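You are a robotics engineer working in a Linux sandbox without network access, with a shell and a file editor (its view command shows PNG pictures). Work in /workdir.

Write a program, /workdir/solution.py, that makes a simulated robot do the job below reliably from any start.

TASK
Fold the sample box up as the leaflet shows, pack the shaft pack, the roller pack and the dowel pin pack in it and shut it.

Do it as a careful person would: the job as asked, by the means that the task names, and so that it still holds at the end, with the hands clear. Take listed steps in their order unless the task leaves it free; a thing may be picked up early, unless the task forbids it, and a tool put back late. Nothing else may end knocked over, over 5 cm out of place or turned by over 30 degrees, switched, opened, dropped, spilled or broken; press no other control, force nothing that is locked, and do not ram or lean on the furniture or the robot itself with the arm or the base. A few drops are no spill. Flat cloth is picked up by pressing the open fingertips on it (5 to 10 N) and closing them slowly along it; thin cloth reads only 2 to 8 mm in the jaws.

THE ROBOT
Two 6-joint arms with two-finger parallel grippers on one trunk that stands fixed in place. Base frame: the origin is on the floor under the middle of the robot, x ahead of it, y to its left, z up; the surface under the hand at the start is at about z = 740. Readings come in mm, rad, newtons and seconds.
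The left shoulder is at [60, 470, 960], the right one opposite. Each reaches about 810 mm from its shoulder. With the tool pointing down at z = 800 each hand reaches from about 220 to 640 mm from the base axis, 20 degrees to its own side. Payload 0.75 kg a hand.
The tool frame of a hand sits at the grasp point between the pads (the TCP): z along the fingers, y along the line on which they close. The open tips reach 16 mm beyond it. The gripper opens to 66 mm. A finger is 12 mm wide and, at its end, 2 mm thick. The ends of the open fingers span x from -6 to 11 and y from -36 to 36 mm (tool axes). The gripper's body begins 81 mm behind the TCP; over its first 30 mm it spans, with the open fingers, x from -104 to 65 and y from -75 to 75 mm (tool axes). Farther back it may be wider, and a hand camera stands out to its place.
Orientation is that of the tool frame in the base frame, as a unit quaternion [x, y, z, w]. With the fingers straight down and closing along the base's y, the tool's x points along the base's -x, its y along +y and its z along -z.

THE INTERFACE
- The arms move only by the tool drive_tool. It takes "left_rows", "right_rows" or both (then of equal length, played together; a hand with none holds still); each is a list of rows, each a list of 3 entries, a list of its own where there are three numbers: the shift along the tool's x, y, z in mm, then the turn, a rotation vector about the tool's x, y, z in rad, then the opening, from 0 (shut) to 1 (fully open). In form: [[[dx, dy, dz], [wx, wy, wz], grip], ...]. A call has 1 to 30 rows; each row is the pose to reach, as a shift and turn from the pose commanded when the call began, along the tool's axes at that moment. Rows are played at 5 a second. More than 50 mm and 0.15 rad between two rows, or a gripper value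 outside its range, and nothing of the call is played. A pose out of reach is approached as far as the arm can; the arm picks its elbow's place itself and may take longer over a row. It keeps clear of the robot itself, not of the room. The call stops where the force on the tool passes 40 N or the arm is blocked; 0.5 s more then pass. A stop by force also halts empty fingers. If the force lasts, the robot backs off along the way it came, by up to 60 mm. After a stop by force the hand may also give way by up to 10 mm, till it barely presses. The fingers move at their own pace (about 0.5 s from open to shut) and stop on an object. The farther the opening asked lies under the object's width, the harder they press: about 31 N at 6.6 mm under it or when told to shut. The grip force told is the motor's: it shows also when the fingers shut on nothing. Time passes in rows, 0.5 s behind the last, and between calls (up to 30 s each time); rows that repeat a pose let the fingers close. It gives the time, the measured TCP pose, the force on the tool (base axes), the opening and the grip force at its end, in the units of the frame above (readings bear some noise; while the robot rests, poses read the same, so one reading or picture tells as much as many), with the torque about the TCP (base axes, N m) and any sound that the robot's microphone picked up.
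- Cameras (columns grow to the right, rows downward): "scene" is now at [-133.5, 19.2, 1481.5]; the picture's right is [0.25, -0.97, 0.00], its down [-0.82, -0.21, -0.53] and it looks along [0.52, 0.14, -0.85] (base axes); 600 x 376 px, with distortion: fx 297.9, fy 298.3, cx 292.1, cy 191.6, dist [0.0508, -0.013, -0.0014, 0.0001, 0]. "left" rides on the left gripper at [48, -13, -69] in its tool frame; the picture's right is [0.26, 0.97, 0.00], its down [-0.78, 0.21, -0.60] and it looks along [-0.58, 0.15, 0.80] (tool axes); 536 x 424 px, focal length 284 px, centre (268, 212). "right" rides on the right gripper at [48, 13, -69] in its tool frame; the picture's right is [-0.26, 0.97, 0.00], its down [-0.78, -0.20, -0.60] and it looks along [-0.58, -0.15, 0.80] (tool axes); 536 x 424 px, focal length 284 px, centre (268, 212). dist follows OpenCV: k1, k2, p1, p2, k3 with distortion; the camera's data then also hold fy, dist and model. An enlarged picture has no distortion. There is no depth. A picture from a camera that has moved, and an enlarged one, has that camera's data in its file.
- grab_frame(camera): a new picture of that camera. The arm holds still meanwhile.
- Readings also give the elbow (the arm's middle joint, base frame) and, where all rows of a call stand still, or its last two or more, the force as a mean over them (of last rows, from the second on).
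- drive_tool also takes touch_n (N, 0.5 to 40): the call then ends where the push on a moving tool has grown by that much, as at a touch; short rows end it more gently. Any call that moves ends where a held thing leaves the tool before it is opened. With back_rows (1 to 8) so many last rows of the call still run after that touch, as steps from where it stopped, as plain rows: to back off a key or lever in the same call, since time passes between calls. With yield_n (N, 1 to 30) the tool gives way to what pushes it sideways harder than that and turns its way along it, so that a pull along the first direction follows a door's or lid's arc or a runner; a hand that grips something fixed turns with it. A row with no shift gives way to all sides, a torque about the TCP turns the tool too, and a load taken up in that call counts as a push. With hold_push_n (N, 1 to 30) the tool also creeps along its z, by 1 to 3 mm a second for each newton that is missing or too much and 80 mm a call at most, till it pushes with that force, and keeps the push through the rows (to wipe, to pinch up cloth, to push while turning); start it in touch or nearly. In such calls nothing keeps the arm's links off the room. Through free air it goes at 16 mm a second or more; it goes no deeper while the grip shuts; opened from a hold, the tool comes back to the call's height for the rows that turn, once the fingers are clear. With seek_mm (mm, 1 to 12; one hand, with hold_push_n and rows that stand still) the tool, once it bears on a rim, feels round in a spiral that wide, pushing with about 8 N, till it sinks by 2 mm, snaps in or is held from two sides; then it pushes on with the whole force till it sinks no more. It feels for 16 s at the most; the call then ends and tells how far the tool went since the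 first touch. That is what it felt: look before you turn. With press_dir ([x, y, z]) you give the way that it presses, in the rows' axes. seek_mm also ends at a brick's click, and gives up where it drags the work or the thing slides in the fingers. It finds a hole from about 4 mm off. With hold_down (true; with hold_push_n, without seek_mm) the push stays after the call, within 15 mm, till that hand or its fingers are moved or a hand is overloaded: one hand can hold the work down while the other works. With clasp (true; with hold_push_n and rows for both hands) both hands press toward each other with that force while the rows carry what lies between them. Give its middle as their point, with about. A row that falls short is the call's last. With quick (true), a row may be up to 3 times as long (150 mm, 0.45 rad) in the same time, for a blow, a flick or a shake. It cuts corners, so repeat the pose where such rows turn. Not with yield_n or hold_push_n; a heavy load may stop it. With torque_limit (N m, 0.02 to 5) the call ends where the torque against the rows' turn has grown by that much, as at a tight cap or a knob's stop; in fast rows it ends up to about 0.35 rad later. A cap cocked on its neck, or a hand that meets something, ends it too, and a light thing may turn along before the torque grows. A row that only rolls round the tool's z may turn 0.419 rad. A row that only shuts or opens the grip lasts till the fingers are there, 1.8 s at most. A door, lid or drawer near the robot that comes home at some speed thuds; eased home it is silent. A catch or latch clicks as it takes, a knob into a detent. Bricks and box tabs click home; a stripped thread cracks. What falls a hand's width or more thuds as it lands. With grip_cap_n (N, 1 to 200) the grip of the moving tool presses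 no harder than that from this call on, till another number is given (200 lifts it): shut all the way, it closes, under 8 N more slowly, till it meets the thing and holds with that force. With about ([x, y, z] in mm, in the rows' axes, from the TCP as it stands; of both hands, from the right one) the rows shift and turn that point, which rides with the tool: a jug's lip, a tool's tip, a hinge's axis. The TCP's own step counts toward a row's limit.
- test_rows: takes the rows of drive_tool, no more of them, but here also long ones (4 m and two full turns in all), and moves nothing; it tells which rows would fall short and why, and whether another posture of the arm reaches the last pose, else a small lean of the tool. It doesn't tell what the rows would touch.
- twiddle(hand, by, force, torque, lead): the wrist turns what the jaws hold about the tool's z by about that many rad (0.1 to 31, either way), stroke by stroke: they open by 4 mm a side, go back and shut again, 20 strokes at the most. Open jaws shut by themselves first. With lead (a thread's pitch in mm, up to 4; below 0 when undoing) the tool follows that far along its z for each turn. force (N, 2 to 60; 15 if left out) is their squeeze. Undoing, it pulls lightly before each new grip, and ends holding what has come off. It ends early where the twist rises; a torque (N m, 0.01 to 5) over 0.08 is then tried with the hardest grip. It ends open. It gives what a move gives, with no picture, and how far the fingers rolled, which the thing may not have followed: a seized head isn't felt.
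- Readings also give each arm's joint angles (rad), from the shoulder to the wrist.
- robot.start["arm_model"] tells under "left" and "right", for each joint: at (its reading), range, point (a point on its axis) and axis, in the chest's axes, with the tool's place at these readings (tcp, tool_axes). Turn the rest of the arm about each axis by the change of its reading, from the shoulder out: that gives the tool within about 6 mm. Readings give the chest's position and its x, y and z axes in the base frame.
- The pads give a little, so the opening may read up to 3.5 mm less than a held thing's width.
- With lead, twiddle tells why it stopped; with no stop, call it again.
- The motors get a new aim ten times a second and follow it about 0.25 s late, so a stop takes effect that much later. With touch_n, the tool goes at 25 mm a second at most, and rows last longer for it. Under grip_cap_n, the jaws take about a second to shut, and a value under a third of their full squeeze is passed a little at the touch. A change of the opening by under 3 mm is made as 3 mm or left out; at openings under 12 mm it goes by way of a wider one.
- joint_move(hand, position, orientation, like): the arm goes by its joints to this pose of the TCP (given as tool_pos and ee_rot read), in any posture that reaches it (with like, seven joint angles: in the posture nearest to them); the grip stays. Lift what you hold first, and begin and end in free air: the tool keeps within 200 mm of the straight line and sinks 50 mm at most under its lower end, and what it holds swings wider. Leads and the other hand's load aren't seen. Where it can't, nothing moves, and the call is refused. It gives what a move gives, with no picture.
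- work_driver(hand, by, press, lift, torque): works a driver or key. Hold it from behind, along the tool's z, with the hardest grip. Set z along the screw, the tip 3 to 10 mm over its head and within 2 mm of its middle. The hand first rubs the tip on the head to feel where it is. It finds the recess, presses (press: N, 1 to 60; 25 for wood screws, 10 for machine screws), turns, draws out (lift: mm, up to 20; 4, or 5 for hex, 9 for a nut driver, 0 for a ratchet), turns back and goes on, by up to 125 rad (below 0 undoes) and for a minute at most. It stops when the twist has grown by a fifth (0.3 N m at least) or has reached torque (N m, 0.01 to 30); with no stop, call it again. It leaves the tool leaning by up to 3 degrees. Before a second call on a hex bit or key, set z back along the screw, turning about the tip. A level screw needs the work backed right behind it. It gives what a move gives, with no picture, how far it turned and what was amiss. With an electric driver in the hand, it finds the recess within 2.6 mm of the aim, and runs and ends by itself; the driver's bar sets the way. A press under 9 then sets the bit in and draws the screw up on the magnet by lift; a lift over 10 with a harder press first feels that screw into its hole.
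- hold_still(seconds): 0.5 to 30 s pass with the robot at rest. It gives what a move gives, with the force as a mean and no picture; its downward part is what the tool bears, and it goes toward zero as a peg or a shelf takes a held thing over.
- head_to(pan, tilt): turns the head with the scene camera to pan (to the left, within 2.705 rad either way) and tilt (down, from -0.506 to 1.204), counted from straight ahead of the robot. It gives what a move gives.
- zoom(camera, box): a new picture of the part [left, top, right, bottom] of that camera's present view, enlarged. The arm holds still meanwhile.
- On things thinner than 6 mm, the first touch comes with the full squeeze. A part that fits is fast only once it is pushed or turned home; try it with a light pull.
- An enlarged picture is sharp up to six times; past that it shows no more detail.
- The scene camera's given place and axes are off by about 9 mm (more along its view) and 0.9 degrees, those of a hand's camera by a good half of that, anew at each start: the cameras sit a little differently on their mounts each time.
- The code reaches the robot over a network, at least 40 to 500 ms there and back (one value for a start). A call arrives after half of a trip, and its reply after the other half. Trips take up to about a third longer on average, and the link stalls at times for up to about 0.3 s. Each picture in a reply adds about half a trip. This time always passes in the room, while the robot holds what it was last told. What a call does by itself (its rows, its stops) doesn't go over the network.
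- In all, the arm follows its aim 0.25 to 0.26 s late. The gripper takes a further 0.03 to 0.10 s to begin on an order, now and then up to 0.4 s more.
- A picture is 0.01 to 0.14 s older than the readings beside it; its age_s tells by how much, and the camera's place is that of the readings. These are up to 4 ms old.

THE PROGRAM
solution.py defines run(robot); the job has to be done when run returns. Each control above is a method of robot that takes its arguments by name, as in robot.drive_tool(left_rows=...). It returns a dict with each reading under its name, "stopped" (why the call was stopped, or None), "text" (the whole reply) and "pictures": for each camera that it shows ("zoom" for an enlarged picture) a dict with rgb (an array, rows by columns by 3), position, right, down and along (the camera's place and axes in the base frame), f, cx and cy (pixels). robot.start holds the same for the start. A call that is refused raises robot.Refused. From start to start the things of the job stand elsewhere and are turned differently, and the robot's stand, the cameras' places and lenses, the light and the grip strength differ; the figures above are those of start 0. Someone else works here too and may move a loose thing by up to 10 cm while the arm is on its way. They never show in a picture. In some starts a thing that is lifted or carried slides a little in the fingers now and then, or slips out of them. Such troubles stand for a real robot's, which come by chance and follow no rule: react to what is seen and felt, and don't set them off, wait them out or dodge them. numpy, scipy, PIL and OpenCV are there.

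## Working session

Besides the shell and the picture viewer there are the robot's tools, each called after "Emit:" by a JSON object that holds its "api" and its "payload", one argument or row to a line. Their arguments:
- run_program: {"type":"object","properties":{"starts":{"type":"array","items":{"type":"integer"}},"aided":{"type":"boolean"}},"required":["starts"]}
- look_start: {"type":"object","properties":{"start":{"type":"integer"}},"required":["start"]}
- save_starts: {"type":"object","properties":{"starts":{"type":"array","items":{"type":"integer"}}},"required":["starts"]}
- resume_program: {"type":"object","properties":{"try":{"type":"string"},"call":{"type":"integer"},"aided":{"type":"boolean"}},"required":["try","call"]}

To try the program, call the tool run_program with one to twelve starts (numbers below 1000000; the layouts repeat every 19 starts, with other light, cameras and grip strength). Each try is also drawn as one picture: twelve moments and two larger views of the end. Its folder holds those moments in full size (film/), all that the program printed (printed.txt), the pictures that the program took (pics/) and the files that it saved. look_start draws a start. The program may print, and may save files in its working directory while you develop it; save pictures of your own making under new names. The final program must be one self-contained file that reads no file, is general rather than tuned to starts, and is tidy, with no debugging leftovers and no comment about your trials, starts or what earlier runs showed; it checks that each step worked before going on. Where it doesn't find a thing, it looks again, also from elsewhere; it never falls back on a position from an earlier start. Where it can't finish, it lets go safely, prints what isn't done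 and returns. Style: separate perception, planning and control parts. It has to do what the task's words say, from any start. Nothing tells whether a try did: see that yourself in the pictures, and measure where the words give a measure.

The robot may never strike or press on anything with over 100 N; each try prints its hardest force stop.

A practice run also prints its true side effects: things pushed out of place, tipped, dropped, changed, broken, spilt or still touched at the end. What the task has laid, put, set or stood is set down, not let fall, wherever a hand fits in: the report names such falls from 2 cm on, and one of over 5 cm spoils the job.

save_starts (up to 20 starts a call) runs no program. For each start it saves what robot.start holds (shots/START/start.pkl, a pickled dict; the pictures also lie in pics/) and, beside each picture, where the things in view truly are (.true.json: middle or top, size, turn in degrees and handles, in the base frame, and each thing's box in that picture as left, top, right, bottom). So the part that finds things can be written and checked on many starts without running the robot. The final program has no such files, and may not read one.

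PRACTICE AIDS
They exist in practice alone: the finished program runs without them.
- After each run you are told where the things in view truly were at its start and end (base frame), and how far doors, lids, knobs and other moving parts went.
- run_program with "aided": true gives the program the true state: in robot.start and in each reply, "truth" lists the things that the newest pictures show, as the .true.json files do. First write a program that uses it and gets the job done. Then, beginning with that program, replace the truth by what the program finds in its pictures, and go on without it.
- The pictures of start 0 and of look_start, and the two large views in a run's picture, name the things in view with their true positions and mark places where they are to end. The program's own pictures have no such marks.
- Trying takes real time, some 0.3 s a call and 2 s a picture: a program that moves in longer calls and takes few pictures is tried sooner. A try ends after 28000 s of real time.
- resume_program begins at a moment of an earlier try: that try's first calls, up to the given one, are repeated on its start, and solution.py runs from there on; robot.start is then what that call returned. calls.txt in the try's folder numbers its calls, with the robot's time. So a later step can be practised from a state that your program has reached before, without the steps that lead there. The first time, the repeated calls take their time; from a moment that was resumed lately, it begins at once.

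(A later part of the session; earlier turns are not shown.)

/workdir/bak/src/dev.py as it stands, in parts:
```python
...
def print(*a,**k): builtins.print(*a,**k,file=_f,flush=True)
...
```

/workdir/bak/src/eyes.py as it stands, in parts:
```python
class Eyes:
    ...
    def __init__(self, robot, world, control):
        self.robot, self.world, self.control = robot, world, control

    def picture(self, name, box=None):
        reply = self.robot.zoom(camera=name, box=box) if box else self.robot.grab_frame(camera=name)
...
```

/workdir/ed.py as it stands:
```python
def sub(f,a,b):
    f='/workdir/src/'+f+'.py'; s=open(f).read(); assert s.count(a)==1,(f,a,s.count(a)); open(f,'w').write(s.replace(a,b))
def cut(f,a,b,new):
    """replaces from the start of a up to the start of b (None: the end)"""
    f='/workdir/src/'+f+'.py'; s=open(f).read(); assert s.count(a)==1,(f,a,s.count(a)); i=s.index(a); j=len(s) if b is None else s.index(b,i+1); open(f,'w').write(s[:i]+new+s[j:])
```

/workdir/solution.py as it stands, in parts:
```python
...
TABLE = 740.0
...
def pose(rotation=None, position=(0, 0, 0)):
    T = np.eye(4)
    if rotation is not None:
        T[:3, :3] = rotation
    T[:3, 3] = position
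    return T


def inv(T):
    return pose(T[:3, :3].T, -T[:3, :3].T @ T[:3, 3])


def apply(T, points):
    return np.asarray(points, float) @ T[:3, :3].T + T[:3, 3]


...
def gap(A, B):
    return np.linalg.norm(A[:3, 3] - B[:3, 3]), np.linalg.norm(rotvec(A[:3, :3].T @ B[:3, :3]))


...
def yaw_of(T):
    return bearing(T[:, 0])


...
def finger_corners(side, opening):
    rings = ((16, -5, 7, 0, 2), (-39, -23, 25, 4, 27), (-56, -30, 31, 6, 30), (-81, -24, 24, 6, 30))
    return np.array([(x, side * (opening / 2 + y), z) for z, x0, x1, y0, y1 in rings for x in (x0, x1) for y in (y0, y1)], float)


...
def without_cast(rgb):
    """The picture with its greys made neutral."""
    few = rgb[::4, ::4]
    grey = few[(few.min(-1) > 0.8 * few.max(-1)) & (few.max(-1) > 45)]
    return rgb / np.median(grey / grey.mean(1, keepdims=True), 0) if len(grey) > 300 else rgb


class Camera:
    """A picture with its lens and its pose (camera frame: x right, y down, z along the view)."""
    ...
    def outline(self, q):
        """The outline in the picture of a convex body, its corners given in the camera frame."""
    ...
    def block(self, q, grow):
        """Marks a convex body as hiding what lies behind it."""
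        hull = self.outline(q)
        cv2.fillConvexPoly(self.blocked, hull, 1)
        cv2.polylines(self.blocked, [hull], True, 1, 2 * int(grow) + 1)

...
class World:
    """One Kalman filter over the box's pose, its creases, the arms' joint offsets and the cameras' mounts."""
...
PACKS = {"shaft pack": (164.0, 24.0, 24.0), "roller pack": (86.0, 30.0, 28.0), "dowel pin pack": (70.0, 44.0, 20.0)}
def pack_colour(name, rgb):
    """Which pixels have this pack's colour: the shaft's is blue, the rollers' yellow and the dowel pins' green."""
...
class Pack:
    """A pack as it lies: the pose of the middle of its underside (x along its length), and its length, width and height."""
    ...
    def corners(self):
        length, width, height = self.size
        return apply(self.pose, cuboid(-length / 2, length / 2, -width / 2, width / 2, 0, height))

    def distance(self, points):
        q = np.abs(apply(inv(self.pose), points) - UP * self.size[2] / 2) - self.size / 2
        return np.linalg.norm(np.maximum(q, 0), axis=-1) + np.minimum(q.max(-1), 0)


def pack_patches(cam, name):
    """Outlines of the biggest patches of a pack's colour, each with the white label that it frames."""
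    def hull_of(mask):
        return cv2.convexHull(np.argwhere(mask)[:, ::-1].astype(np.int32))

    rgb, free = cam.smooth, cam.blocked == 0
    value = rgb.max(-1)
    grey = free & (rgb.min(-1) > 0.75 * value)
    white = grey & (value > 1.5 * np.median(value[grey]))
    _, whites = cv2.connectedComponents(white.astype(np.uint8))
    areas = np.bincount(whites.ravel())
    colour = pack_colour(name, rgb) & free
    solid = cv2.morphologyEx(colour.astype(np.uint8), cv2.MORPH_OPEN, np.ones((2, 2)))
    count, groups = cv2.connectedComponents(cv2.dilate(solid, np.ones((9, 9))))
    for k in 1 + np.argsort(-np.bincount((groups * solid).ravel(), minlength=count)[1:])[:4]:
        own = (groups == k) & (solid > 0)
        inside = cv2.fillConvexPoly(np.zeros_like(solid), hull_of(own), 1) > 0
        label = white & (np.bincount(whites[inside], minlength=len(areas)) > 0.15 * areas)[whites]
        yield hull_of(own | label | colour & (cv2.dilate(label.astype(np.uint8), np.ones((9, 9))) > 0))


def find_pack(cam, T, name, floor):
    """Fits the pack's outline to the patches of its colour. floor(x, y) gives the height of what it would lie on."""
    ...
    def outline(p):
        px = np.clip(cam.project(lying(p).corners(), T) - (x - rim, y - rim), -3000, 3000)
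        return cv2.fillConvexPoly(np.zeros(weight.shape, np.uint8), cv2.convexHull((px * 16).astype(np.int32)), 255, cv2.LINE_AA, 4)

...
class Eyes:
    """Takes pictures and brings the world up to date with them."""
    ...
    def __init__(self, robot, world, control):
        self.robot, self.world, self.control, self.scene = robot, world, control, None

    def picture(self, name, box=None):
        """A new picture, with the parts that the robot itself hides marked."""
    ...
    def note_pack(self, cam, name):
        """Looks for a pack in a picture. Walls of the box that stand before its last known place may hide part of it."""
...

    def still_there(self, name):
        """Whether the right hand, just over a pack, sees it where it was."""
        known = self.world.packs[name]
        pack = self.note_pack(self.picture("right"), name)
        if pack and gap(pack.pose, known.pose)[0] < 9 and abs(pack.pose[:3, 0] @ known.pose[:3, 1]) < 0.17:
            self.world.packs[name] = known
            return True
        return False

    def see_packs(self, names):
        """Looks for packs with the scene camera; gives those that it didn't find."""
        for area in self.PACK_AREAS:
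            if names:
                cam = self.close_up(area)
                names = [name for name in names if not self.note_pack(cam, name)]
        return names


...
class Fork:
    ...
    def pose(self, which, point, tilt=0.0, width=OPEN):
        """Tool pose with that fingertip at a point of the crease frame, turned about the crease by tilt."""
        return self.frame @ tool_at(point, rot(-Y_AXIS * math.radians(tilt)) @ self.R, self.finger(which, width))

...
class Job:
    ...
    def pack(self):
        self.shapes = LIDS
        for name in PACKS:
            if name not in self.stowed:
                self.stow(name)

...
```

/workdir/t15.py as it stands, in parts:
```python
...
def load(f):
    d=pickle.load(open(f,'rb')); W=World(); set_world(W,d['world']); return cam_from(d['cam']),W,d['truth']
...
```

Emit:
{"api": "run_program", "payload": {
  "starts": [57,58,59,60,61,62,63,64]
}}

```text
start 57: the program ran to its end; ended at 973 s after 620 calls; force stops 1, the hardest at 40 N; side effects: none; picture: runs/066_start57/film.png
truly, at the start (base frame, mm): sample box middle [497.0, 177.0, 741.0], turned 21.0 degrees; shaft pack middle [328.0, -164.0, 752.0], turned -20.0 degrees; sample box inside top [497.0, 178.0, 743.0], turned 21.0 degrees; roller pack middle [263.0, -23.0, 754.0], turned -133.0 degrees; dowel pin pack middle [365.0, -27.0, 750.0], turned 38.0 degrees; sample box left back ear middle [344.0, 234.0, 741.0], turned to 0.0 degrees (shut 90.0, open 0.0); sample box left side middle [382.0, 133.0, 741.0], turned to 0.0 degrees (shut 90.0, open 0.0); sample box left front ear middle [420.0, 33.0, 741.0], turned to -0.0 degrees (shut 90.0, open 0.0); sample box left lid wing middle [317.0, 338.0, 741.0],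 turned to 0.0 degrees (shut 90.0, open 0.0); sample box back wall middle [459.0, 278.0, 741.0], turned to -0.0 degrees (shut 90.0, open 0.0); sample box lid middle [423.0, 375.0, 741.0], turned to 0.0 degrees (shut 90.0, open 0.0); sample box inner wall middle [556.0, 20.0, 741.0], turned to -0.0 degrees (shut 90.0, open 0.0); sample box front wall middle [535.0, 75.0, 741.0], turned to -0.0 degrees (shut 90.0, open 0.0); sample box wall top middle [546.0, 47.0, 741.0], turned to -0.0 degrees (shut 90.0, open 0.0); sample box right back ear middle [575.0, 321.0, 741.0], turned to 0.0 degrees (shut 90.0, open 0.0); sample box right side middle [613.0, 220.0, 741.0], turned to 0.0 degrees (shut 90.0, open 0.0)
truly, at the end (base frame, mm): sample box middle [401.0, -80.0, 741.0], turned -1.0 degrees; shaft pack middle [405.0, -35.0, 755.0], turned -1.0 degrees
truly, parts that move: sample box left back ear turns from 90 (shut) to 0 (open) degrees: 0 at the start, -74.5 to 159.6 on the way, 90 at the end; sample box left side turns from 90 (shut) to 0 (open) degrees: 0 at the start, 0 to 161.2 on the way, 89.5 at the end; sample box left front ear turns from 90 (shut) to 0 (open) degrees: -0 at the start, -78.7 to 159.4 on the way, 89.6 at the end; sample box left lid wing turns from 90 (shut) to 0 (open) degrees: 0 at the start, 0 to 171 on the way, 93.9 at the end; sample box back wall turns from 90 (shut) to 0 (open) degrees: -0 at the start, -0.2 to 90.5 on the way, 90.3 at the end; sample box lid turns from 90 (shut) to 0 (open) degrees: 0 at the start, -2 to 92.2 on the way, 92.2 at the end; sample box inner wall turns from 90 (shut) to 0 (open) degrees: -0 at the start, -0 to 154.9 on the way, 93.8 at the end; sample box front wall turns from 90 (shut) to 0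 (open) degrees: -0 at the start, -0.1 to 90.5 on the way, 89.5 at the end
The box is folded, packed and shut.

start 58: the program ran to its end; ended at 978 s after 635 calls; force stops 1, the hardest at 40 N; side effects: none; picture: runs/066_start58/film.png
truly, at the start (base frame, mm): sample box middle [453.0, 269.0, 741.0], turned 35.0 degrees; shaft pack middle [418.0, 27.0, 752.0], turned -8.0 degrees; sample box inside top [452.0, 271.0, 743.0], turned 35.0 degrees; roller pack middle [251.0, -64.0, 754.0], turned -20.0 degrees; dowel pin pack middle [434.0, -85.0, 750.0], turned -27.0 degrees; sample box back wall middle [391.0, 358.0, 741.0], turned to 0.0 degrees (shut 90.0, open 0.0); sample box left side middle [352.0, 199.0, 741.0], turned to -0.0 degrees (shut 90.0, open 0.0); sample box right side middle [554.0, 340.0, 741.0], turned to 0.0 degrees (shut 90.0, open 0.0); sample box front wall middle [516.0, 181.0, 742.0], turned to -0.0 degrees (shut 90.0, open 0.0); sample box left back ear middle [291.0, 287.0, 741.0], turned to 0.0 degrees (shut 90.0, open 0.0); sample box right back ear middle [492.0, 428.0, 741.0], turned to 0.0 degrees (shut 90.0, open 0.0); sample box wall top middle [533.0, 156.0, 741.0], turned to 0.0 degrees (shut 90.0, open 0.0); sample box left front ear middle [414.0, 111.0, 742.0], turned to -0.0 degrees (shut 90.0, open 0.0); sample box lid middle [332.0, 442.0, 741.0], turned to -0.0 degrees (shut 90.0, open 0.0); sample box right front ear middle [616.0, 252.0, 742.0], turned to 0.0 degrees (shut 90.0, open 0.0); sample box inner wall middle [550.0, 132.0, 741.0], turned to 0.0 degrees (shut 90.0, open 0.0)
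truly, at the end (base frame, mm): sample box middle [406.0, -80.0, 741.0], turned -2.0 degrees; shaft pack middle [409.0, -35.0, 755.0], turned -3.0 degrees; roller pack middle [371.0, -92.0, 757.0], turned 87.0 degrees
truly, parts that move: sample box back wall turns from 90 (shut) to 0 (open) degrees: 0 at the start, 0 to 90.5 on the way, 90.3 at the end; sample box left side turns from 90 (shut) to 0 (open) degrees: -0 at the start, -0 to 153.1 on the way, 89.5 at the end; sample box right side turns from 90 (shut) to 0 (open) degrees: 0 at the start, 0 to 160.9 on the way, 89.5 at the end; sample box front wall turns from 90 (shut) to 0 (open) degrees: -0 at the start, -0.1 to 90.5 on the way, 89.5 at the end; sample box left back ear turns from 90 (shut) to 0 (open) degrees: 0 at the start, -46.4 to 162.2 on the way, 90 at the end; sample box right back ear turns from 90 (shut) to 0 (open) degrees: 0 at the start, -72.7 to 161.6 on the way, 90 at the end; sample box wall top turns from 90 (shut) to 0 (open) degrees: 0 at the start, -0.2 to 88 on the way, 84.6 at the end; sample box left front ear turns from 90 (shut) to 0 (open) degrees: -0 at the start, -46.5 to 161.7 on the way, 89.6 at the end
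The box is folded, packed and shut.

start 59: the program ran to its end; ended at 990 s after 559 calls; force stops 3, the hardest at 40 N; side effects: none; picture: runs/066_start59/film.png
truly, at the start (base frame, mm): sample box middle [326.0, 174.0, 741.0], turned 10.0 degrees; shaft pack middle [363.0, -95.0, 752.0], turned -4.0 degrees; sample box inside top [326.0, 176.0, 743.0], turned 10.0 degrees; roller pack middle [493.0, -212.0, 754.0], turned 82.0 degrees; dowel pin pack middle [573.0, -51.0, 750.0], turned -159.0 degrees; sample box front wall middle [344.0, 67.0, 741.0], turned to -0.0 degrees (shut 90.0, open 0.0); sample box wall top middle [349.0, 38.0, 741.0], turned to -0.0 degrees (shut 90.0, open 0.0); sample box left side middle [205.0, 154.0, 741.0], turned to 0.0 degrees (shut 90.0, open 0.0); sample box back wall middle [308.0, 281.0, 741.0], turned to -0.0 degrees (shut 90.0, open 0.0); sample box right side middle [448.0, 194.0, 741.0], turned to 0.0 degrees (shut 90.0, open 0.0); sample box left front ear middle [223.0, 47.0, 741.0], turned to -0.0 degrees (shut 90.0, open 0.0); sample box inner wall middle [354.0, 9.0, 741.0], turned to -0.0 degrees (shut 90.0, open 0.0); sample box right front ear middle [465.0, 88.0, 741.0], turned to -0.0 degrees (shut 90.0, open 0.0); sample box right back ear middle [430.0, 300.0, 741.0], turned to 0.0 degrees (shut 90.0, open 0.0); sample box lid middle [291.0, 382.0, 741.0], turned to 0.0 degrees (shut 90.0, open 0.0); sample box right lid wing middle [402.0, 404.0, 741.0], turned to 0.0 degrees (shut 90.0, open 0.0)
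truly, at the end (base frame, mm): sample box middle [377.0, -68.0, 741.0], turned -4.0 degrees
truly, parts that move: sample box front wall turns from 90 (shut) to 0 (open) degrees: -0 at the start, -0.1 to 90.5 on the way, 89.5 at the end; sample box wall top turns from 90 (shut) to 0 (open) degrees: -0 at the start, -0.3 to 87.6 on the way, 85.5 at the end; sample box left side turns from 90 (shut) to 0 (open) degrees: 0 at the start, 0 to 153.2 on the way, 89.5 at the end; sample box back wall turns from 90 (shut) to 0 (open) degrees: -0 at the start, -0.2 to 90.5 on the way, 87.6 at the end; sample box right side turns from 90 (shut) to 0 (open) degrees: 0 at the start, 0 to 159.6 on the way, 89.5 at the end; sample box left front ear turns from 90 (shut) to 0 (open) degrees: -0 at the start, -53.7 to 161.4 on the way, 89.6 at the end; sample box inner wall turns from 90 (shut) to 0 (open) degrees: -0 at the start, -0 to 154.8 on the way, 93.7 at the end; sample box right front ear turns from 90 (shut) to 0 (open) degrees: -0 at the start, -72.9 to 159 on the way, 89.6 at the end
The box is folded, packed and shut.

start 60: the program ran to its end; ended at 529 s after 556 calls; force stops 0; side effects: none; picture: runs/066_start60/film.png
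truly, at the start (base frame, mm): sample box middle [385.0, 99.0, 741.0], turned -24.0 degrees; shaft pack middle [461.0, -165.0, 752.0], turned -92.0 degrees; sample box inside top [385.0, 101.0, 743.0], turned -24.0 degrees; roller pack middle [276.0, -150.0, 754.0], turned -6.0 degrees; dowel pin pack middle [228.0, -235.0, 750.0], turned -16.0 degrees; sample box front wall middle [341.0, 0.0, 741.0], turned to -0.0 degrees (shut 90.0, open 0.0); sample box left side middle [272.0, 149.0, 741.0], turned to 0.0 degrees (shut 90.0, open 0.0); sample box wall top middle [328.0, -27.0, 741.0], turned to -0.0 degrees (shut 90.0, open 0.0); sample box left front ear middle [229.0, 51.0, 741.0], turned to -0.0 degrees (shut 90.0, open 0.0); sample box inner wall middle [317.0, -54.0, 741.0], turned to -0.0 degrees (shut 90.0, open 0.0); sample box back wall middle [429.0, 198.0, 741.0], turned to -0.0 degrees (shut 90.0, open 0.0); sample box right side middle [497.0, 49.0, 741.0], turned to 0.0 degrees (shut 90.0, open 0.0); sample box left back ear middle [316.0, 248.0, 741.0], turned to 0.0 degrees (shut 90.0, open 0.0); sample box right front ear middle [453.0, -49.0, 741.0], turned to -0.0 degrees (shut 90.0, open 0.0); sample box right back ear middle [541.0, 148.0, 741.0], turned to 0.0 degrees (shut 90.0, open 0.0); sample box lid middle [471.0, 292.0, 741.0], turned to 0.0 degrees (shut 90.0, open 0.0)
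truly, at the end (base frame, mm): sample box middle [385.0, 99.0, 741.0], turned -24.0 degrees; shaft pack middle [461.0, -165.0, 752.0], turned -92.0 degrees; sample box inside top [385.0, 101.0, 743.0], turned -24.0 degrees; roller pack middle [276.0, -150.0, 754.0], turned -6.0 degrees; dowel pin pack middle [228.0, -235.0, 750.0], turned -16.0 degrees; sample box left lid wing middle [369.0, 341.0, 741.0], turned to 0.0 degrees (shut 90.0, open 0.0); sample box lid flap middle [511.0, 382.0, 741.0], turned to 0.0 degrees (shut 90.0, open 0.0); sample box left back ear middle [316.0, 248.0, 741.0], turned to 0.0 degrees (shut 90.0, open 0.0); sample box lid middle [471.0, 292.0, 741.0], turned to 0.0 degrees (shut 90.0, open 0.0)
truly, parts that move: sample box front wall turns from 90 (shut) to 0 (open) degrees: -0 at the start, -0 to -0 on the way, -0 at the end; sample box left side turns from 90 (shut) to 0 (open) degrees: 0 at the start, 0 to 0 on the way, 0 at the end; sample box wall top turns from 90 (shut) to 0 (open) degrees: -0 at the start, -0 to -0 on the way, -0 at the end; sample box left front ear turns from 90 (shut) to 0 (open) degrees: -0 at the start, -0 to -0 on the way, -0 at the end; sample box inner wall turns from 90 (shut) to 0 (open) degrees: -0 at the start, -0 to -0 on the way, -0 at the end; sample box back wall turns from 90 (shut) to 0 (open) degrees: -0 at the start, -0 to -0 on the way, -0 at the end; sample box right side turns from 90 (shut) to 0 (open) degrees: 0 at the start, 0 to 0 on the way, 0 at the end; sample box left back ear turns from 90 (shut) to 0 (open) degrees: 0 at the start, 0 to 0 on the way, 0 at the end
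Trying again, since the packs are still in the way.
Trying again, since the packs are still in the way.
Trying again, since the packs are still in the way.
Trying again, since the packs are still in the way.
Stopped, since the packs are still in the way. Not done: put the packs aside, raise the sides, fold the ears in, lock the front wall, raise the back wall, fold the wings and the flap, pack the box, shut the lid.

start 61: the program ran to its end; ended at 917 s after 570 calls; force stops 2, the hardest at 44 N; side effects: none; picture: runs/066_start61/film.png
truly, at the start (base frame, mm): sample box middle [418.0, 340.0, 741.0], turned 24.0 degrees; shaft pack middle [355.0, -15.0, 752.0], turned 52.0 degrees; sample box inside top [418.0, 342.0, 743.0], turned 24.0 degrees; roller pack middle [518.0, 66.0, 754.0], turned 57.0 degrees; dowel pin pack middle [575.0, -43.0, 750.0], turned 76.0 degrees; sample box back wall middle [374.0, 439.0, 741.0], turned to -0.0 degrees (shut 90.0, open 0.0); sample box left side middle [306.0, 291.0, 741.0], turned to 0.0 degrees (shut 90.0, open 0.0); sample box left back ear middle [262.0, 389.0, 741.0], turned to 0.0 degrees (shut 90.0, open 0.0); sample box right side middle [531.0, 390.0, 741.0], turned to 0.0 degrees (shut 90.0, open 0.0); sample box right back ear middle [487.0, 489.0, 741.0], turned to 0.0 degrees (shut 90.0, open 0.0); sample box front wall middle [462.0, 241.0, 741.0], turned to -0.0 degrees (shut 90.0, open 0.0); sample box lid middle [333.0, 534.0, 741.0], turned to 0.0 degrees (shut 90.0, open 0.0); sample box wall top middle [474.0, 214.0, 741.0], turned to -0.0 degrees (shut 90.0, open 0.0); sample box left front ear middle [349.0, 192.0, 741.0], turned to -0.0 degrees (shut 90.0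, open 0.0); sample box left lid wing middle [229.0, 491.0, 741.0], turned to 0.0 degrees (shut 90.0, open 0.0); sample box right front ear middle [574.0, 292.0, 741.0], turned to -0.0 degrees (shut 90.0, open 0.0)
truly, at the end (base frame, mm): sample box middle [414.0, -88.0, 741.0], turned 0.0 degrees; roller pack middle [381.0, -101.0, 757.0], turned -90.0 degrees; new wheel middle [530.0, -800.0, 756.0], turned -78.0 degrees
truly, parts that move: sample box back wall turns from 90 (shut) to 0 (open) degrees: -0 at the start, -0 to 90.5 on the way, 87.7 at the end; sample box left side turns from 90 (shut) to 0 (open) degrees: 0 at the start, 0 to 156.8 on the way, 89.5 at the end; sample box left back ear turns from 90 (shut) to 0 (open) degrees: 0 at the start, -67.8 to 163.2 on the way, 90 at the end; sample box right side turns from 90 (shut) to 0 (open) degrees: 0 at the start, 0 to 160.1 on the way, 89.5 at the end; sample box right back ear turns from 90 (shut) to 0 (open) degrees: 0 at the start, -73.1 to 160.4 on the way, 90 at the end; sample box front wall turns from 90 (shut) to 0 (open) degrees: -0 at the start, -0.1 to 90.5 on the way, 89.5 at the end; sample box lid turns from 90 (shut) to 0 (open) degrees: 0 at the start, -2.1 to 93.1 on the way, 93.1 at the end; sample box wall top turns from 90 (shut) to 0 (open) degrees: -0 at the start, -0.4 to 87.8 on the way, 85.3 at the end
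The box is folded, packed and shut.

start 62: the program ran to its end; ended at 1370 s after 772 calls; force stops 4, the hardest at 46 N; side effects: none; picture: runs/066_start62/film.png
truly, at the start (base frame, mm): sample box middle [344.0, 237.0, 741.0], turned 10.0 degrees; shaft pack middle [411.0, -79.0, 752.0], turned -54.0 degrees; sample box inside top [343.0, 239.0, 743.0], turned 10.0 degrees; roller pack middle [259.0, -85.0, 754.0], turned -133.0 degrees; dowel pin pack middle [251.0, -273.0, 750.0], turned -162.0 degrees; sample box front wall middle [362.0, 130.0, 741.0], turned to -0.0 degrees (shut 90.0, open 0.0); sample box back wall middle [325.0, 344.0, 741.0], turned to -0.0 degrees (shut 90.0, open 0.0); sample box left side middle [222.0, 216.0, 741.0], turned to 0.0 degrees (shut 90.0, open 0.0); sample box right side middle [465.0, 258.0, 741.0], turned to 0.0 degrees (shut 90.0, open 0.0); sample box wall top middle [367.0, 101.0, 741.0], turned to -0.0 degrees (shut 90.0, open 0.0); sample box left front ear middle [240.0, 110.0, 741.0], turned to -0.0 degrees (shut 90.0, open 0.0); sample box inner wall middle [372.0, 72.0, 741.0], turned to -0.0 degrees (shut 90.0, open 0.0); sample box right front ear middle [483.0, 152.0, 741.0], turned to -0.0 degrees (shut 90.0, open 0.0); sample box left back ear middle [204.0, 322.0, 741.0], turned to 0.0 degrees (shut 90.0, open 0.0); leaflet middle [606.0, 296.0, 873.0], turned -83.0 degrees; sample box right back ear middle [447.0, 364.0, 741.0], turned to 0.0 degrees (shut 90.0, open 0.0)
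truly, at the end (base frame, mm): sample box middle [445.0, -107.0, 741.0], turned 11.0 degrees; roller pack middle [414.0, -128.0, 757.0], turned -78.0 degrees; dowel pin pack middle [478.0, -115.0, 753.0], turned -79.0 degrees
truly, parts that move: sample box front wall turns from 90 (shut) to 0 (open) degrees: -0 at the start, -0.1 to 90.5 on the way, 89.5 at the end; sample box back wall turns from 90 (shut) to 0 (open) degrees: -0 at the start, -1.1 to 90.5 on the way, 87.7 at the end; sample box left side turns from 90 (shut) to 0 (open) degrees: 0 at the start, 0 to 153.1 on the way, 89.5 at the end; sample box right side turns from 90 (shut) to 0 (open) degrees: 0 at the start, 0 to 155.4 on the way, 89.5 at the end; sample box wall top turns from 90 (shut) to 0 (open) degrees: -0 at the start, -0.3 to 88.2 on the way, 82.3 at the end; sample box left front ear turns from 90 (shut) to 0 (open) degrees: -0 at the start, -54.1 to 160 on the way, 89.6 at the end; sample box inner wall turns from 90 (shut) to 0 (open) degrees: -0 at the start, -0 to 154.9 on the way, 96.8 at the end; sample box right front ear turns from 90 (shut) to 0 (open) degrees: -0 at the start, -59.2 to 160.3 on the way, 89.6 at the end
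Trying again, since an edge doesn't come off the table.
The box is folded, packed and shut.

start 63: the program ran to its end; ended at 976 s after 579 calls; force stops 2, the hardest at 43 N; side effects: none; picture: runs/066_start63/film.png
truly, at the start (base frame, mm): sample box middle [392.0, 124.0, 741.0], turned 31.0 degrees; shaft pack middle [444.0, -102.0, 752.0], turned 18.0 degrees; sample box inside top [391.0, 126.0, 743.0], turned 31.0 degrees; roller pack middle [311.0, -271.0, 754.0], turned 124.0 degrees; dowel pin pack middle [408.0, -222.0, 750.0], turned 106.0 degrees; sample box back wall middle [336.0, 217.0, 741.0], turned to -0.0 degrees (shut 90.0, open 0.0); sample box right side middle [497.0, 188.0, 741.0], turned to 0.0 degrees (shut 90.0, open 0.0); sample box right back ear middle [442.0, 280.0, 741.0], turned to 0.0 degrees (shut 90.0, open 0.0); sample box left side middle [286.0, 61.0, 741.0], turned to 0.0 degrees (shut 90.0, open 0.0); sample box front wall middle [448.0, 32.0, 741.0], turned to -0.0 degrees (shut 90.0, open 0.0); sample box left back ear middle [231.0, 153.0, 741.0], turned to 0.0 degrees (shut 90.0, open 0.0); sample box lid middle [283.0, 306.0, 741.0], turned to -0.0 degrees (shut 90.0, open 0.0); sample box wall top middle [463.0, 6.0, 741.0], turned to -0.0 degrees (shut 90.0, open 0.0); sample box right front ear middle [553.0, 96.0, 741.0], turned to -0.0 degrees (shut 90.0, open 0.0); sample box left front ear middle [342.0, -31.0, 741.0], turned to -0.0 degrees (shut 90.0, open 0.0); sample box right lid wing middle [377.0, 366.0, 741.0], turned to 0.0 degrees (shut 90.0, open 0.0)
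truly, at the end (base frame, mm): sample box middle [390.0, -72.0, 741.0], turned -4.0 degrees; shaft pack middle [393.0, -25.0, 755.0], turned -4.0 degrees
truly, parts that move: sample box back wall turns from 90 (shut) to 0 (open) degrees: -0 at the start, -0 to 90.5 on the way, 87.6 at the end; sample box right side turns from 90 (shut) to 0 (open) degrees: 0 at the start, 0 to 160 on the way, 89.5 at the end; sample box right back ear turns from 90 (shut) to 0 (open) degrees: 0 at the start, -73.6 to 160.8 on the way, 90 at the end; sample box left side turns from 90 (shut) to 0 (open) degrees: 0 at the start, 0 to 155.3 on the way, 89.5 at the end; sample box front wall turns from 90 (shut) to 0 (open) degrees: -0 at the start, -0.1 to 90.5 on the way, 89.5 at the end; sample box left back ear turns from 90 (shut) to 0 (open) degrees: 0 at the start, -54.8 to 160.8 on the way, 90 at the end; sample box lid turns from 90 (shut) to 0 (open) degrees: -0 at the start, -1.9 to 92.6 on the way, 92.6 at the end; sample box wall top turns from 90 (shut) to 0 (open) degrees: -0 at the start, -0.5 to 87.7 on the way, 85.2 at the end
The box is folded, packed and shut.

start 64: the program ran to its end; ended at 854 s after 509 calls; force stops 2, the hardest at 41 N; side effects: none; picture: runs/066_start64/film.png
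truly, at the start (base frame, mm): sample box middle [375.0, 147.0, 741.0], turned 2.0 degrees; shaft pack middle [523.0, -166.0, 752.0], turned -11.0 degrees; sample box inside top [375.0, 149.0, 743.0], turned 2.0 degrees; roller pack middle [375.0, -222.0, 754.0], turned -45.0 degrees; dowel pin pack middle [537.0, -327.0, 750.0], turned 166.0 degrees; sample box left side middle [252.0, 143.0, 741.0], turned to 0.0 degrees (shut 90.0, open 0.0); sample box front wall middle [379.0, 39.0, 741.0], turned to -0.0 degrees (shut 90.0, open 0.0); sample box left front ear middle [256.0, 36.0, 741.0], turned to -0.0 degrees (shut 90.0, open 0.0); sample box wall top middle [379.0, 9.0, 741.0], turned to -0.0 degrees (shut 90.0, open 0.0); sample box back wall middle [372.0, 255.0, 741.0], turned to -0.0 degrees (shut 90.0, open 0.0); sample box inner wall middle [380.0, -20.0, 741.0], turned to -0.0 degrees (shut 90.0, open 0.0); sample box left back ear middle [249.0, 251.0, 741.0], turned to 0.0 degrees (shut 90.0, open 0.0); sample box right side middle [498.0, 151.0, 741.0], turned to 0.0 degrees (shut 90.0, open 0.0); sample box right front ear middle [501.0, 43.0, 741.0], turned to -0.0 degrees (shut 90.0, open 0.0); sample box right back ear middle [495.0, 258.0, 741.0], turned to 0.0 degrees (shut 90.0, open 0.0); sample box lid middle [369.0, 358.0, 741.0], turned to 0.0 degrees (shut 90.0, open 0.0)
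truly, at the end (base frame, mm): sample box middle [404.0, -79.0, 741.0], turned -2.0 degrees
truly, parts that move: sample box left side turns from 90 (shut) to 0 (open) degrees: 0 at the start, 0 to 160.8 on the way, 89.5 at the end; sample box front wall turns from 90 (shut) to 0 (open) degrees: -0 at the start, -0.1 to 90.6 on the way, 89.5 at the end; sample box left front ear turns from 90 (shut) to 0 (open) degrees: -0 at the start, -75 to 161.3 on the way, 89.6 at the end; sample box wall top turns from 90 (shut) to 0 (open) degrees: -0 at the start, -0.2 to 88 on the way, 85.6 at the end; sample box back wall turns from 90 (shut) to 0 (open) degrees: -0 at the start, -0.1 to 90.5 on the way, 87.6 at the end; sample box inner wall turns from 90 (shut) to 0 (open) degrees: -0 at the start, -0 to 154.7 on the way, 93.6 at the end; sample box left back ear turns from 90 (shut) to 0 (open) degrees: 0 at the start, -73.7 to 161.6 on the way, 90.1 at the end; sample box right side turns from 90 (shut) to 0 (open) degrees: 0 at the start, 0 to 160.3 on the way, 89.5 at the end
The box is folded, packed and shut.
```

```bash
cd /workdir && cp solution.py bak/final_066.py; sed -n 30,60p runs/066_start60/calls.txt | cut -c1-160; ls runs/066_start60/pics | grep png | head -40 | tr '\n' ' '; ls runs/066_start60/pics | wc -l; cat mont.py
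```

```text
30 35.0 s joint_move
31 35.0 s grab_frame
32 36.9 s joint_move
33 37.0 s grab_frame
34 39.1 s joint_move
35 39.2 s grab_frame
36 39.3 s zoom
37 42.2 s joint_move
38 42.3 s grab_frame
39 44.0 s joint_move
40 45.0 s drive_tool
41 45.1 s grab_frame
42 46.6 s drive_tool
43 47.8 s joint_move
44 47.9 s grab_frame
45 49.6 s joint_move
46 50.6 s drive_tool
47 50.6 s grab_frame
48 52.1 s drive_tool
49 53.3 s joint_move
50 53.4 s grab_frame
51 55.1 s joint_move
52 56.1 s drive_tool
53 56.2 s grab_frame
54 57.6 s drive_tool
55 58.8 s joint_move
56 58.9 s grab_frame
57 60.6 s joint_move
58 61.7 s drive_tool
59 61.8 s grab_frame
60 63.2 s drive_tool
000_left.png 000_right.png 000_scene.png 005_scene.png 006_zoom.png 007_scene.png 009_left.png 011_left.png 014_left.png 016_left.png 018_left.png 021_left.png 023_left.png 027_right.png 029_right.png 031_right.png 034_right.png 036_right.png 038_right.png 041_scene.png 042_zoom.png 044_right.png 048_right.png 051_right.png 055_right.png 058_right.png 062_right.png 065_right.png 069_right.png 072_right.png 076_right.png 079_right.png 083_right.png 086_right.png 093_right.png 097_right.png 104_right.png 107_right.png 111_right.png 114_right.png 376
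import sys
from PIL import Image, ImageDraw
import os
def mont(files,out,cols=2,scale=1.0,label=True):
    ims=[Image.open(f).convert('RGB') for f in files]
    ims=[im.resize((int(im.width*scale),int(im.height*scale)),Image.LANCZOS) for im in ims]
    w=max(i.width for i in ims);h=max(i.height for i in ims)
    rows=(len(ims)+cols-1)//cols
    W=Image.new('RGB',(w*cols,h*rows))
    for i,im in enumerate(ims):
        if label: ImageDraw.Draw(im).text((3,3),os.path.basename(files[i]),fill=(255,255,0))
        W.paste(im,((i%cols)*w,(i//cols)*h))
    W.save(out)
if __name__=='__main__':
    mont(sys.argv[4:],sys.argv[1],int(sys.argv[2]),float(sys.argv[3]))
```

```bash
cd /workdir && P=runs/066_start60/pics; python3 mont.py m.png 2 0.8 $P/041_scene.png $P/042_zoom.png $P/044_right.png $P/048_right.png; cat $P/048_right.json | head -c 900
```

```text
{"position": [237.8, -219.8, 882.6], "right": [0.5453, 0.8331, -0.0921], "down": [0.8372, -0.536, 0.1091], "along": [0.0414, -0.1366, -0.9897], "f": 284.1, "cx": 268.0, "cy": 212.0, "age_s": 0.041}
```

View /workdir/m.png

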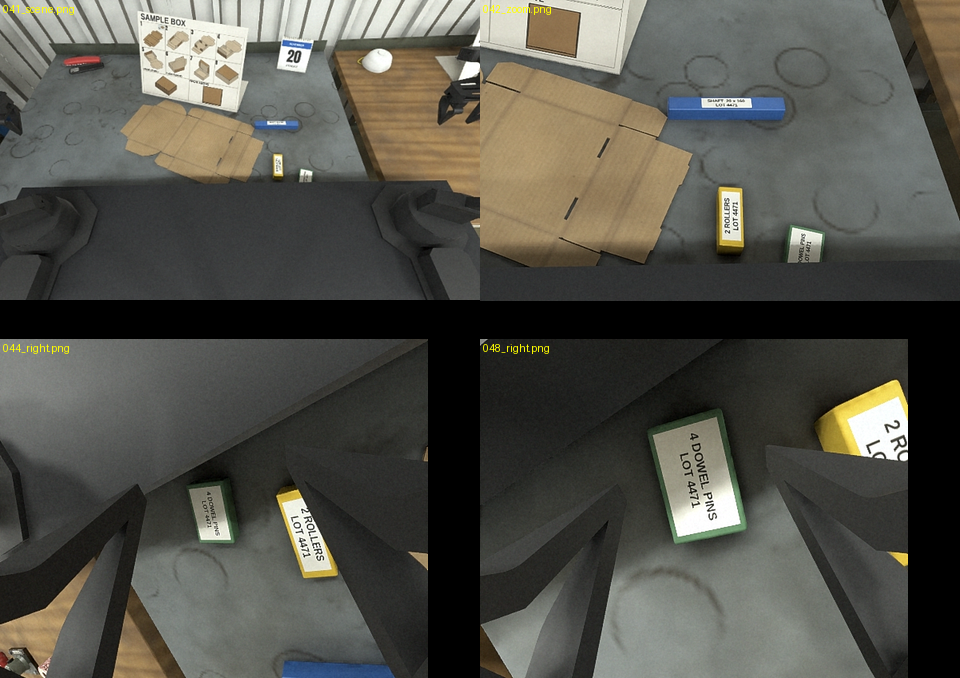

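```bash
cd /workdir && cat > t27.py <<'EOF'
import sys,json
from PIL import Image
exec(open('solution.py').read())
def cam_of(p):
    d=json.load(open(p+'.json')); d['rgb']=np.array(Image.open(p+'.png').convert('RGB')); cam=Camera(d)
    if p.endswith('right'):
        M=pose(Rotation.from_matrix(np.column_stack([[-0.26,0.97,0],[-0.78,-0.2,-0.6],[-0.58,-0.15,0.8]])).as_matrix(),(48,13,-69))
        for s in(1,-1): cam.block(apply(inv(M),finger_corners(s,66)),cam.f[0]*0.035)
    return cam
if __name__=='__main__':
    ims=[]
    for p in sys.argv[3:]:
        cam=cam_of(f'runs/{sys.argv[1]}/pics/{p}'); name=[n for n in PACKS if n.startswith(sys.argv[2])][0]
        k=find_pack(cam,cam.T,name,lambda x,y:TABLE); im=cam.rgb.copy()
        im[pack_colour(name,cam.smooth)]=(255,0,255); im[cam.blocked>0]//=2
        for h in pack_patches(cam,name): cv2.polylines(im,[h],True,(255,0,0),1)
        if k: cv2.polylines(im,[cam.outline(apply(inv(cam.T),k.corners()))],True,(0,255,0),1)
        print(p,k and (k.pose[:3,3].round(1),round(yaw_of(k.pose)),k.size,round(k.match,2),round(k.seen,2))); ims.append(cv2.resize(im,(536,424)))
    Image.fromarray(np.hstack(ims[:2])).save('m.png')
EOF
python3 t27.py 066_start60 dow 044_right 048_right 051_right 055_right 058_right 062_right 042_zoom
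```

```text
044_right (array([ 219.2, -217. ,  740. ]), 161, array([70., 44., 20.]), np.float64(0.89), np.float64(1.0))
048_right None
051_right (array([ 218.8, -216.4,  740. ]), 161, array([70., 44., 20.]), np.float64(0.89), np.float64(1.0))
055_right None
058_right (array([ 219. , -216.7,  740. ]), 161, array([70., 44., 20.]), np.float64(0.88), np.float64(1.0))
062_right None
042_zoom None
```

View /workdir/m.png

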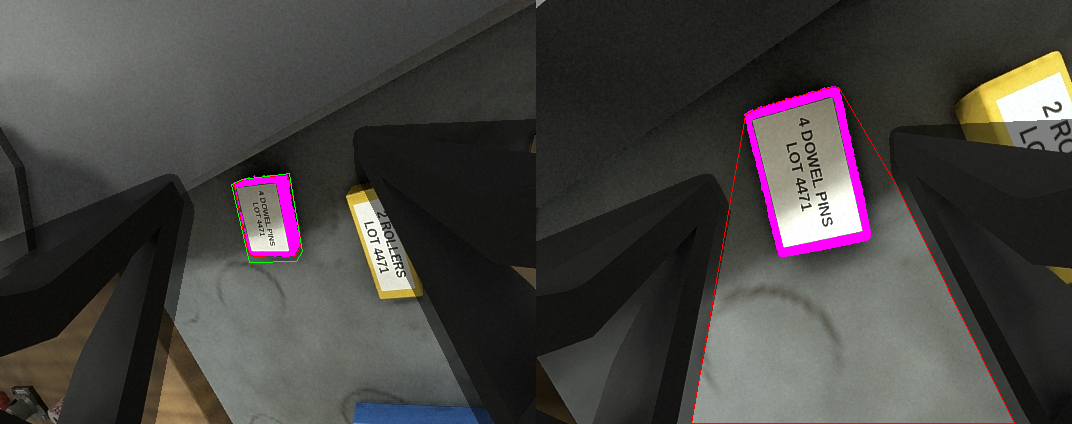

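```bash
cd /workdir && for f in runs/06[0-5]_start*/log.txt; do grep -E -B6 -A3 'NOT THERE' $f | grep -E 'pack right|NOT THERE' | sed -E 's/ +/ /g' | cut -c1-130 | sed "s|^|${f:5:11} |"; done | head -50
```

```text
060_start27  #74 shaft pack right [ 540.9 -254.2 740. 0.2] m=0.98 seen=1.00 h=24.0 err=[-3.1 -0.2 0.2] z=752.0
060_start27  #76 dowel pin pack right [ 594. -113.2 740. 103.2] m=0.98 seen=0.92 h=20.0 err=[-2. 2.8 -0.8] z=750.0
060_start27  #79 dowel pin pack right [ 659.5 -137.5 740. 104. ] m=1.00 seen=0.70 h=20.0 err=[ 1.5 3.5 -0. ] z=750.0
060_start27  NOT THERE dowel pin pack
060_start27  #82 dowel pin pack right [ 655.7 -138.5 740. 104.4] m=0.98 seen=1.00 h=20.0 err=[-2.3 2.5 0.4] z=750.0
060_start28  #36 shaft pack right [280.9 -41.6 740. 128.1] m=0.96 seen=1.00 h=24.0 err=[ 0.9 -1.6 0.1] z=752.0
060_start28  #41 shaft pack right [268.8 70. 740. 129. ] m=0.78 seen=0.53 h=24.0 err=[-20.2 26. 1. ] z=752.0
060_start28  NOT THERE shaft pack
060_start28  #44 shaft pack right [290.1 42.1 740. 127.8] m=0.96 seen=1.00 h=24.0 err=[ 1.1 -1.9 -0.2] z=752.0
060_start28  #46 shaft pack right [290.1 42.3 740. 127.7] m=0.96 seen=1.00 h=24.0 err=[ 1.1 -1.7 -0.3] z=752.0
060_start35  #74 dowel pin pack right [ 402.7 -282.7 740. 179.8] m=0.97 seen=1.00 h=20.0 err=[ 1.7 3.3 -0.2] z=750.0
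060_start35  #76 shaft pack right [502.8 -25.6 740. 148.5] m=0.99 seen=1.00 h=24.0 err=[0.8 3.4 0.5] z=752.0
060_start35  #79 shaft pack right [516. -33.7 740. 148.7] m=0.97 seen=0.66 h=24.0 err=[14. -4.7 0.7] z=752.0
060_start35  NOT THERE shaft pack
060_start35  #82 shaft pack right [501.8 -25.2 740. 148.7] m=0.99 seen=1.00 h=24.0 err=[-0.2 3.8 0.7] z=752.0
061_start40  #38 shaft pack right [368.3 -92.4 740. 176.1] m=0.98 seen=1.00 h=24.0 err=[5.3 2.6 0.1] z=752.0
061_start40  #43 shaft pack right [322.2 -69.7 740. 176.2] m=0.99 seen=0.58 h=24.0 err=[5.2 2.3 0.2] z=752.0
061_start40  NOT THERE shaft pack
061_start40  #46 shaft pack right [320.9 -69.6 740. 176.2] m=0.97 seen=1.00 h=24.0 err=[3.9 2.4 0.2] z=752.0
061_start41  #51 dowel pin pack right [ 280.3 -283.1 740. 0.5] m=0.98 seen=1.00 h=20.0 err=[-4.7 -2.1 -0.5] z=750.0
061_start41  #53 roller pack right [ 272.7 -152. 740. 173.8] m=0.97 seen=1.00 h=28.0 err=[-3.3 -2. -0.2] z=754.0
061_start41  #56 roller pack right [ 331.2 -146.1 740. 173.8] m=0.97 seen=1.00 h=28.0 err=[-10.8 -4.1 -0.2] z=754.0
061_start41  NOT THERE roller pack
061_start41  #59 roller pack right [ 340.6 -145.2 740. 173.8] m=0.97 seen=1.00 h=28.0 err=[-1.4 -3.2 -0.2] z=754.0
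061_start42  #51 shaft pack right [ 515.6 -257.2 740. 179.5] m=0.97 seen=1.00 h=24.0 err=[-3.4 2.8 0.5] z=752.0
061_start42  #53 dowel pin pack right [569.2 -37.3 740. 77.2] m=0.96 seen=1.00 h=20.0 err=[-5.8 5.7 1.2] z=750.0
061_start42  #58 dowel pin pack right [476.2 -49.8 740. 169.6] m=0.99 seen=0.27 h=20.0 err=[-15.8 18.2 -89.4] z=750.0
061_start42  NOT THERE dowel pin pack
061_start42  #61 dowel pin pack right [487.1 -65.4 740. 79.1] m=0.97 seen=1.00 h=20.0 err=[-4.9 2.6 0.1] z=750.0
063_start28  #487 shaft pack right [ 320.7 -274.1 740. -179.9] m=0.96 seen=1.00 h=24.0 err=[ 3.7 -3.1 0.1] z=752.0
063_start28  #490 shaft pack right [ 346. -227.3 740. 2.7] m=0.96 seen=0.58 h=24.0 err=[-0. -3.3 0.7] z=752.0
063_start28  NOT THERE shaft pack
063_start28  #493 shaft pack right [ 349.1 -226.8 740. 1.9] m=0.97 seen=1.00 h=24.0 err=[ 3.1 -2.8 -0.1] z=752.0
063_start32  #38 roller pack right [ 302.2 -172.6 740. 67.3] m=0.97 seen=1.00 h=28.0 err=[0.2 5.4 0.3] z=754.0
063_start32  #41 roller pack right [ 331.1 -172. 740. 64.2] m=0.96 seen=0.97 h=28.0 err=[-22.9 5. 1.2] z=754.0
063_start32  NOT THERE roller pack
063_start32  #44 roller pack right [ 353.9 -171.8 740. 63.1] m=0.96 seen=1.00 h=28.0 err=[-0.1 5.2 0.1] z=754.0
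063_start56  #34 roller pack right [374.8 -93.4 740. 75.7] m=0.97 seen=1.00 h=28.0 err=[ 4.8 7.6 -0.3] z=754.0
063_start56  #37 roller pack right [337.1 -37.5 740. 78.3] m=0.96 seen=0.49 h=28.0 err=[10.1 -0.5 1.3] z=754.0
063_start56  NOT THERE roller pack
063_start56  #40 roller pack right [331.3 -29.7 740. 77.1] m=0.96 seen=1.00 h=28.0 err=[4.3 7.3 0.1] z=754.0
064_start28  #458 shaft pack right [ 321.8 -274.7 740. 0.3] m=0.96 seen=1.00 h=24.0 err=[ 3.8 -2.7 -0.7] z=752.0
064_start28  #462 shaft pack right None TRUE [352.0, -206.0, 752.0]
064_start28  NOT THERE shaft pack
064_start28  #465 shaft pack right [ 356.3 -208.5 740. 1.5] m=0.97 seen=0.98 h=24.0 err=[ 4.3 -2.5 -0.5] z=752.0
064_start28  #467 shaft pack right [ 356.3 -208.9 740. 1.6] m=0.97 seen=1.00 h=24.0 err=[ 4.3 -2.9 -0.4] z=752.0
064_start32  #78 dowel pin pack right [ 403. -283.4 740. 0.2] m=0.97 seen=1.00 h=20.0 err=[1. 4.6 0.2] z=750.0
064_start32  #80 shaft pack right [524.7 3.3 740. 161.7] m=0.98 seen=1.00 h=24.0 err=[0.7 4.3 0.7] z=752.0
064_start32  #85 shaft pack right None TRUE [504.0, -66.0, 752.0]
064_start32  NOT THERE shaft pack
```

```bash
cd /workdir && cat > /tmp/e5.py <<'EOF'
from ed import *
sub('survey','''each with the white label that it frames."""''','''each without and with the white label that it frames."""''')
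sub('survey','''        yield hull_of(own | label | colour & (cv2.dilate(label.astype(np.uint8), np.ones((9, 9))) > 0))
''','''        bare, labelled = hull_of(own), hull_of(own | label | colour & (cv2.dilate(label.astype(np.uint8), np.ones((9, 9))) > 0))
        yield labelled
        if cv2.contourArea(labelled) > 1.2 * cv2.contourArea(bare):
            yield bare
''')
sub('survey','''    def distance(self, points):
        q = np.abs''','''    def lies_like(self, other):
        return gap(self.pose, other.pose)[0] < 9 and abs(self.pose[:3, 0] @ other.pose[:3, 1]) < 0.17

    def distance(self, points):
        q = np.abs''')
cut('eyes','    def still_there','    def see_packs','''    def still_there(self, name):
        """Whether the right hand, just over a pack, sees it where it was. A place that was doubted and then confirmed is believed."""
        known, doubted = self.world.packs[name], self.doubted.pop(name, None)
        if any(pack and pack.lies_like(known) for pack in (self.note_pack(self.picture("right"), name), doubted)):
            self.world.packs[name] = known
            return True
        self.doubted[name] = known
        return False

''')
sub('eyes','''self.control, self.scene = robot, world, control, None
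''','''self.control = robot, world, control
        self.scene, self.doubted = None, {}
''')
EOF
PYTHONPATH=. python3 /tmp/e5.py; ./final
cat > t28.py <<'EOF'
"""pack finder regression: t28.py solution-file out.pkl runs..."""
import sys,glob,re,pickle
exec(open(sys.argv[1]).read())
def load(f):
    d=pickle.load(open(f,'rb')); cam=Camera.__new__(Camera); vars(cam).update(d['cam']); cam.smooth=without_cast(cv2.GaussianBlur(cam.rgb.astype(np.float32),(0,0),0.7))
    W=World(); vars(W).update(d['world']); W.packs={n:Pack(**p) for n,p in W.packs.items()}; return cam,W,d['truth']
out={}
for d in sorted(sum((glob.glob(f'runs/{r}_start*') for r in sys.argv[3:]),[])):
    for m in re.finditer(r'#(\d+) (\w[\w ]+ pack) (right|left|scene)',open(d+'/log.txt').read()):
        cam,W,t=load(f'{d}/d/{int(m[1]):04d}.pkl'); p=Eyes(None,W,None).note_pack(cam,m[2]); t=t.get(m[2])
        out[d[5:],m[1],m[2],m[3]]=None if not(p and t) else np.r_[p.pose[:2,3]-t['centre'][:2],(yaw_of(p.pose)-t['yaw']+90)%180-90,p.match,p.seen,p.size[2]]
pickle.dump(out,open(sys.argv[2],'wb'))
EOF
(OMP_NUM_THREADS=1 python3 t28.py bak/final_066.py /tmp/p_old.pkl 060 061 062 063 064 065 &  OMP_NUM_THREADS=1 python3 t28.py solution.py /tmp/p_new.pkl 060 061 062 063 064 065; wait)
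cat > t29.py <<'EOF'
import pickle,numpy as np
np.set_printoptions(suppress=True,precision=2,linewidth=200)
a,b=(pickle.load(open(f'/tmp/p_{k}.pkl','rb')) for k in('old','new'))
print(len(a),sum(v is None for v in a.values()),sum(v is None for v in b.values()))
for k in a:
    if (a[k] is None)!=(b[k] is None) or (a[k] is not None and np.abs(a[k]-b[k]).max()>0.3): print(k,a[k],b[k])
EOF
python3 t29.py
```

```text
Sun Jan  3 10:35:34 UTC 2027
used once: []
2387 lines, longest 140
1314 90 84
('060_start28', '110', 'dowel pin pack', 'right') None [ 2.91 -1.28  0.15  0.98  1.   20.  ]
('060_start28', '114', 'dowel pin pack', 'right') None [ 3.57 -1.12  0.    0.98  1.   20.  ]
('062_start56', '91', 'dowel pin pack', 'right') None [ 7.97  5.24  0.27  0.98  1.   20.  ]
('062_start56', '95', 'dowel pin pack', 'right') None [ 8.22  5.2   0.21  0.97  1.   20.  ]
('062_start56', '615', 'dowel pin pack', 'right') None [ 7.33  5.15  0.54  0.97  1.   20.  ]
('062_start56', '619', 'dowel pin pack', 'right') None [ 7.69  5.14  0.46  0.97  1.   20.  ]
```

```bash
cd /workdir && awk '{print $4}' runs/066_start62/calls.txt | sed 's/joint_move/J/;s/drive_tool/d/;s/grab_frame/P/;s/zoom/Z/;s/head_to/H/' | tr -d '\n' | fold -w 100; echo; ls runs/066_start62/pics | grep png | tr '\n' ' ' | sed 's/.png//g;s/_right/r/g;s/_left/l/g;s/_zoom/z/g;s/_scene/s/g'
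```

```text
JJHPZPJPJPJPJPJPJPJPJJPJPJPJPJPJPJPZJPJdPddddddddddddJPJPJdPdddddddddddddJPJPJddddPdddddddddddddJPJJ
dddddJZPJdddddddddJPJddddddddJPJddddddJPJdddddddddJPJdddddddddJPJddddddddJPddddJdJdHPZZJdddddddddJPJ
dddddddddJPJdddddddddJPJddJPJddddddddddJPdJdJJdddddddJZPJJdddddddJZPJddddddddddJPJddJPJddddddddddJPd
JdJJddddddddJZPJJddddJZPJddJPJddddddddJPJdddddddddJPdJdJddJPJdddddddJPJdddddddddJPdJdJJddddddJZPJddJ
PJdddddddddJPJddddddJZPJdddddJdZPJddddddddJddJdddddddddddddddddddddddddddddJdddJZPJdddddJddddddddJdd
JdPJddddJdZPJddJPdJdddddddddJPdJddddddddJPZdJdJddJPdJdddddddddJPdJddddddddJPdJddddddddJPdJdddddddddJ
PdJddddddddJPddJdJddddddJdZPJddJPdJdddddddddJPdJddddddJPdJdddddJPddJdJJPJPJdPddddddZdddddddJPJdPPJPJ
PJdddPdddddZdddddddJPJdPJPJPJdPdddddZdddddddJPJdPJPJddddZJdddddddddddJJZ
000l 000r 000s 005s 006z 007s 009l 012l 014l 017l 019l 022l 024l 028r 031r 033r 036r 038r 041r 043s 044z 046r 050r 068r 070r 074r 093r 095r 102r 120r 131z 132r 146l 159l 170l 183l 197l 209l 220s 221z 222z 235l 248l 261l 267l 281l 296z 297r 308z 310r 323l 329l 343l 359z 360r 368z 369r 374l 386l 399l 407r 418r 431r 444z 445r 451r 463r 473z 474r 483z 484r 534z 535r 557r 565z 566r 572l 585l 598l 599z 607l 620l 633l 645l 659l 671l 685z 686r 692l 705l 715l 725l 732r 734r 737r 744z 753r 756r 757r 759r 761r 767r 773z 782r 785r 787r 789r 792r 798z 808r 811r 813r 819z 834z 
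```

```bash
cd /workdir; P=runs/066_start62/pics; python3 mont.py m.png 4 0.55 $P/{146,159,170,183,197,209,235,248,261,620,645,659}_left.png
```

```text
(no output)
```

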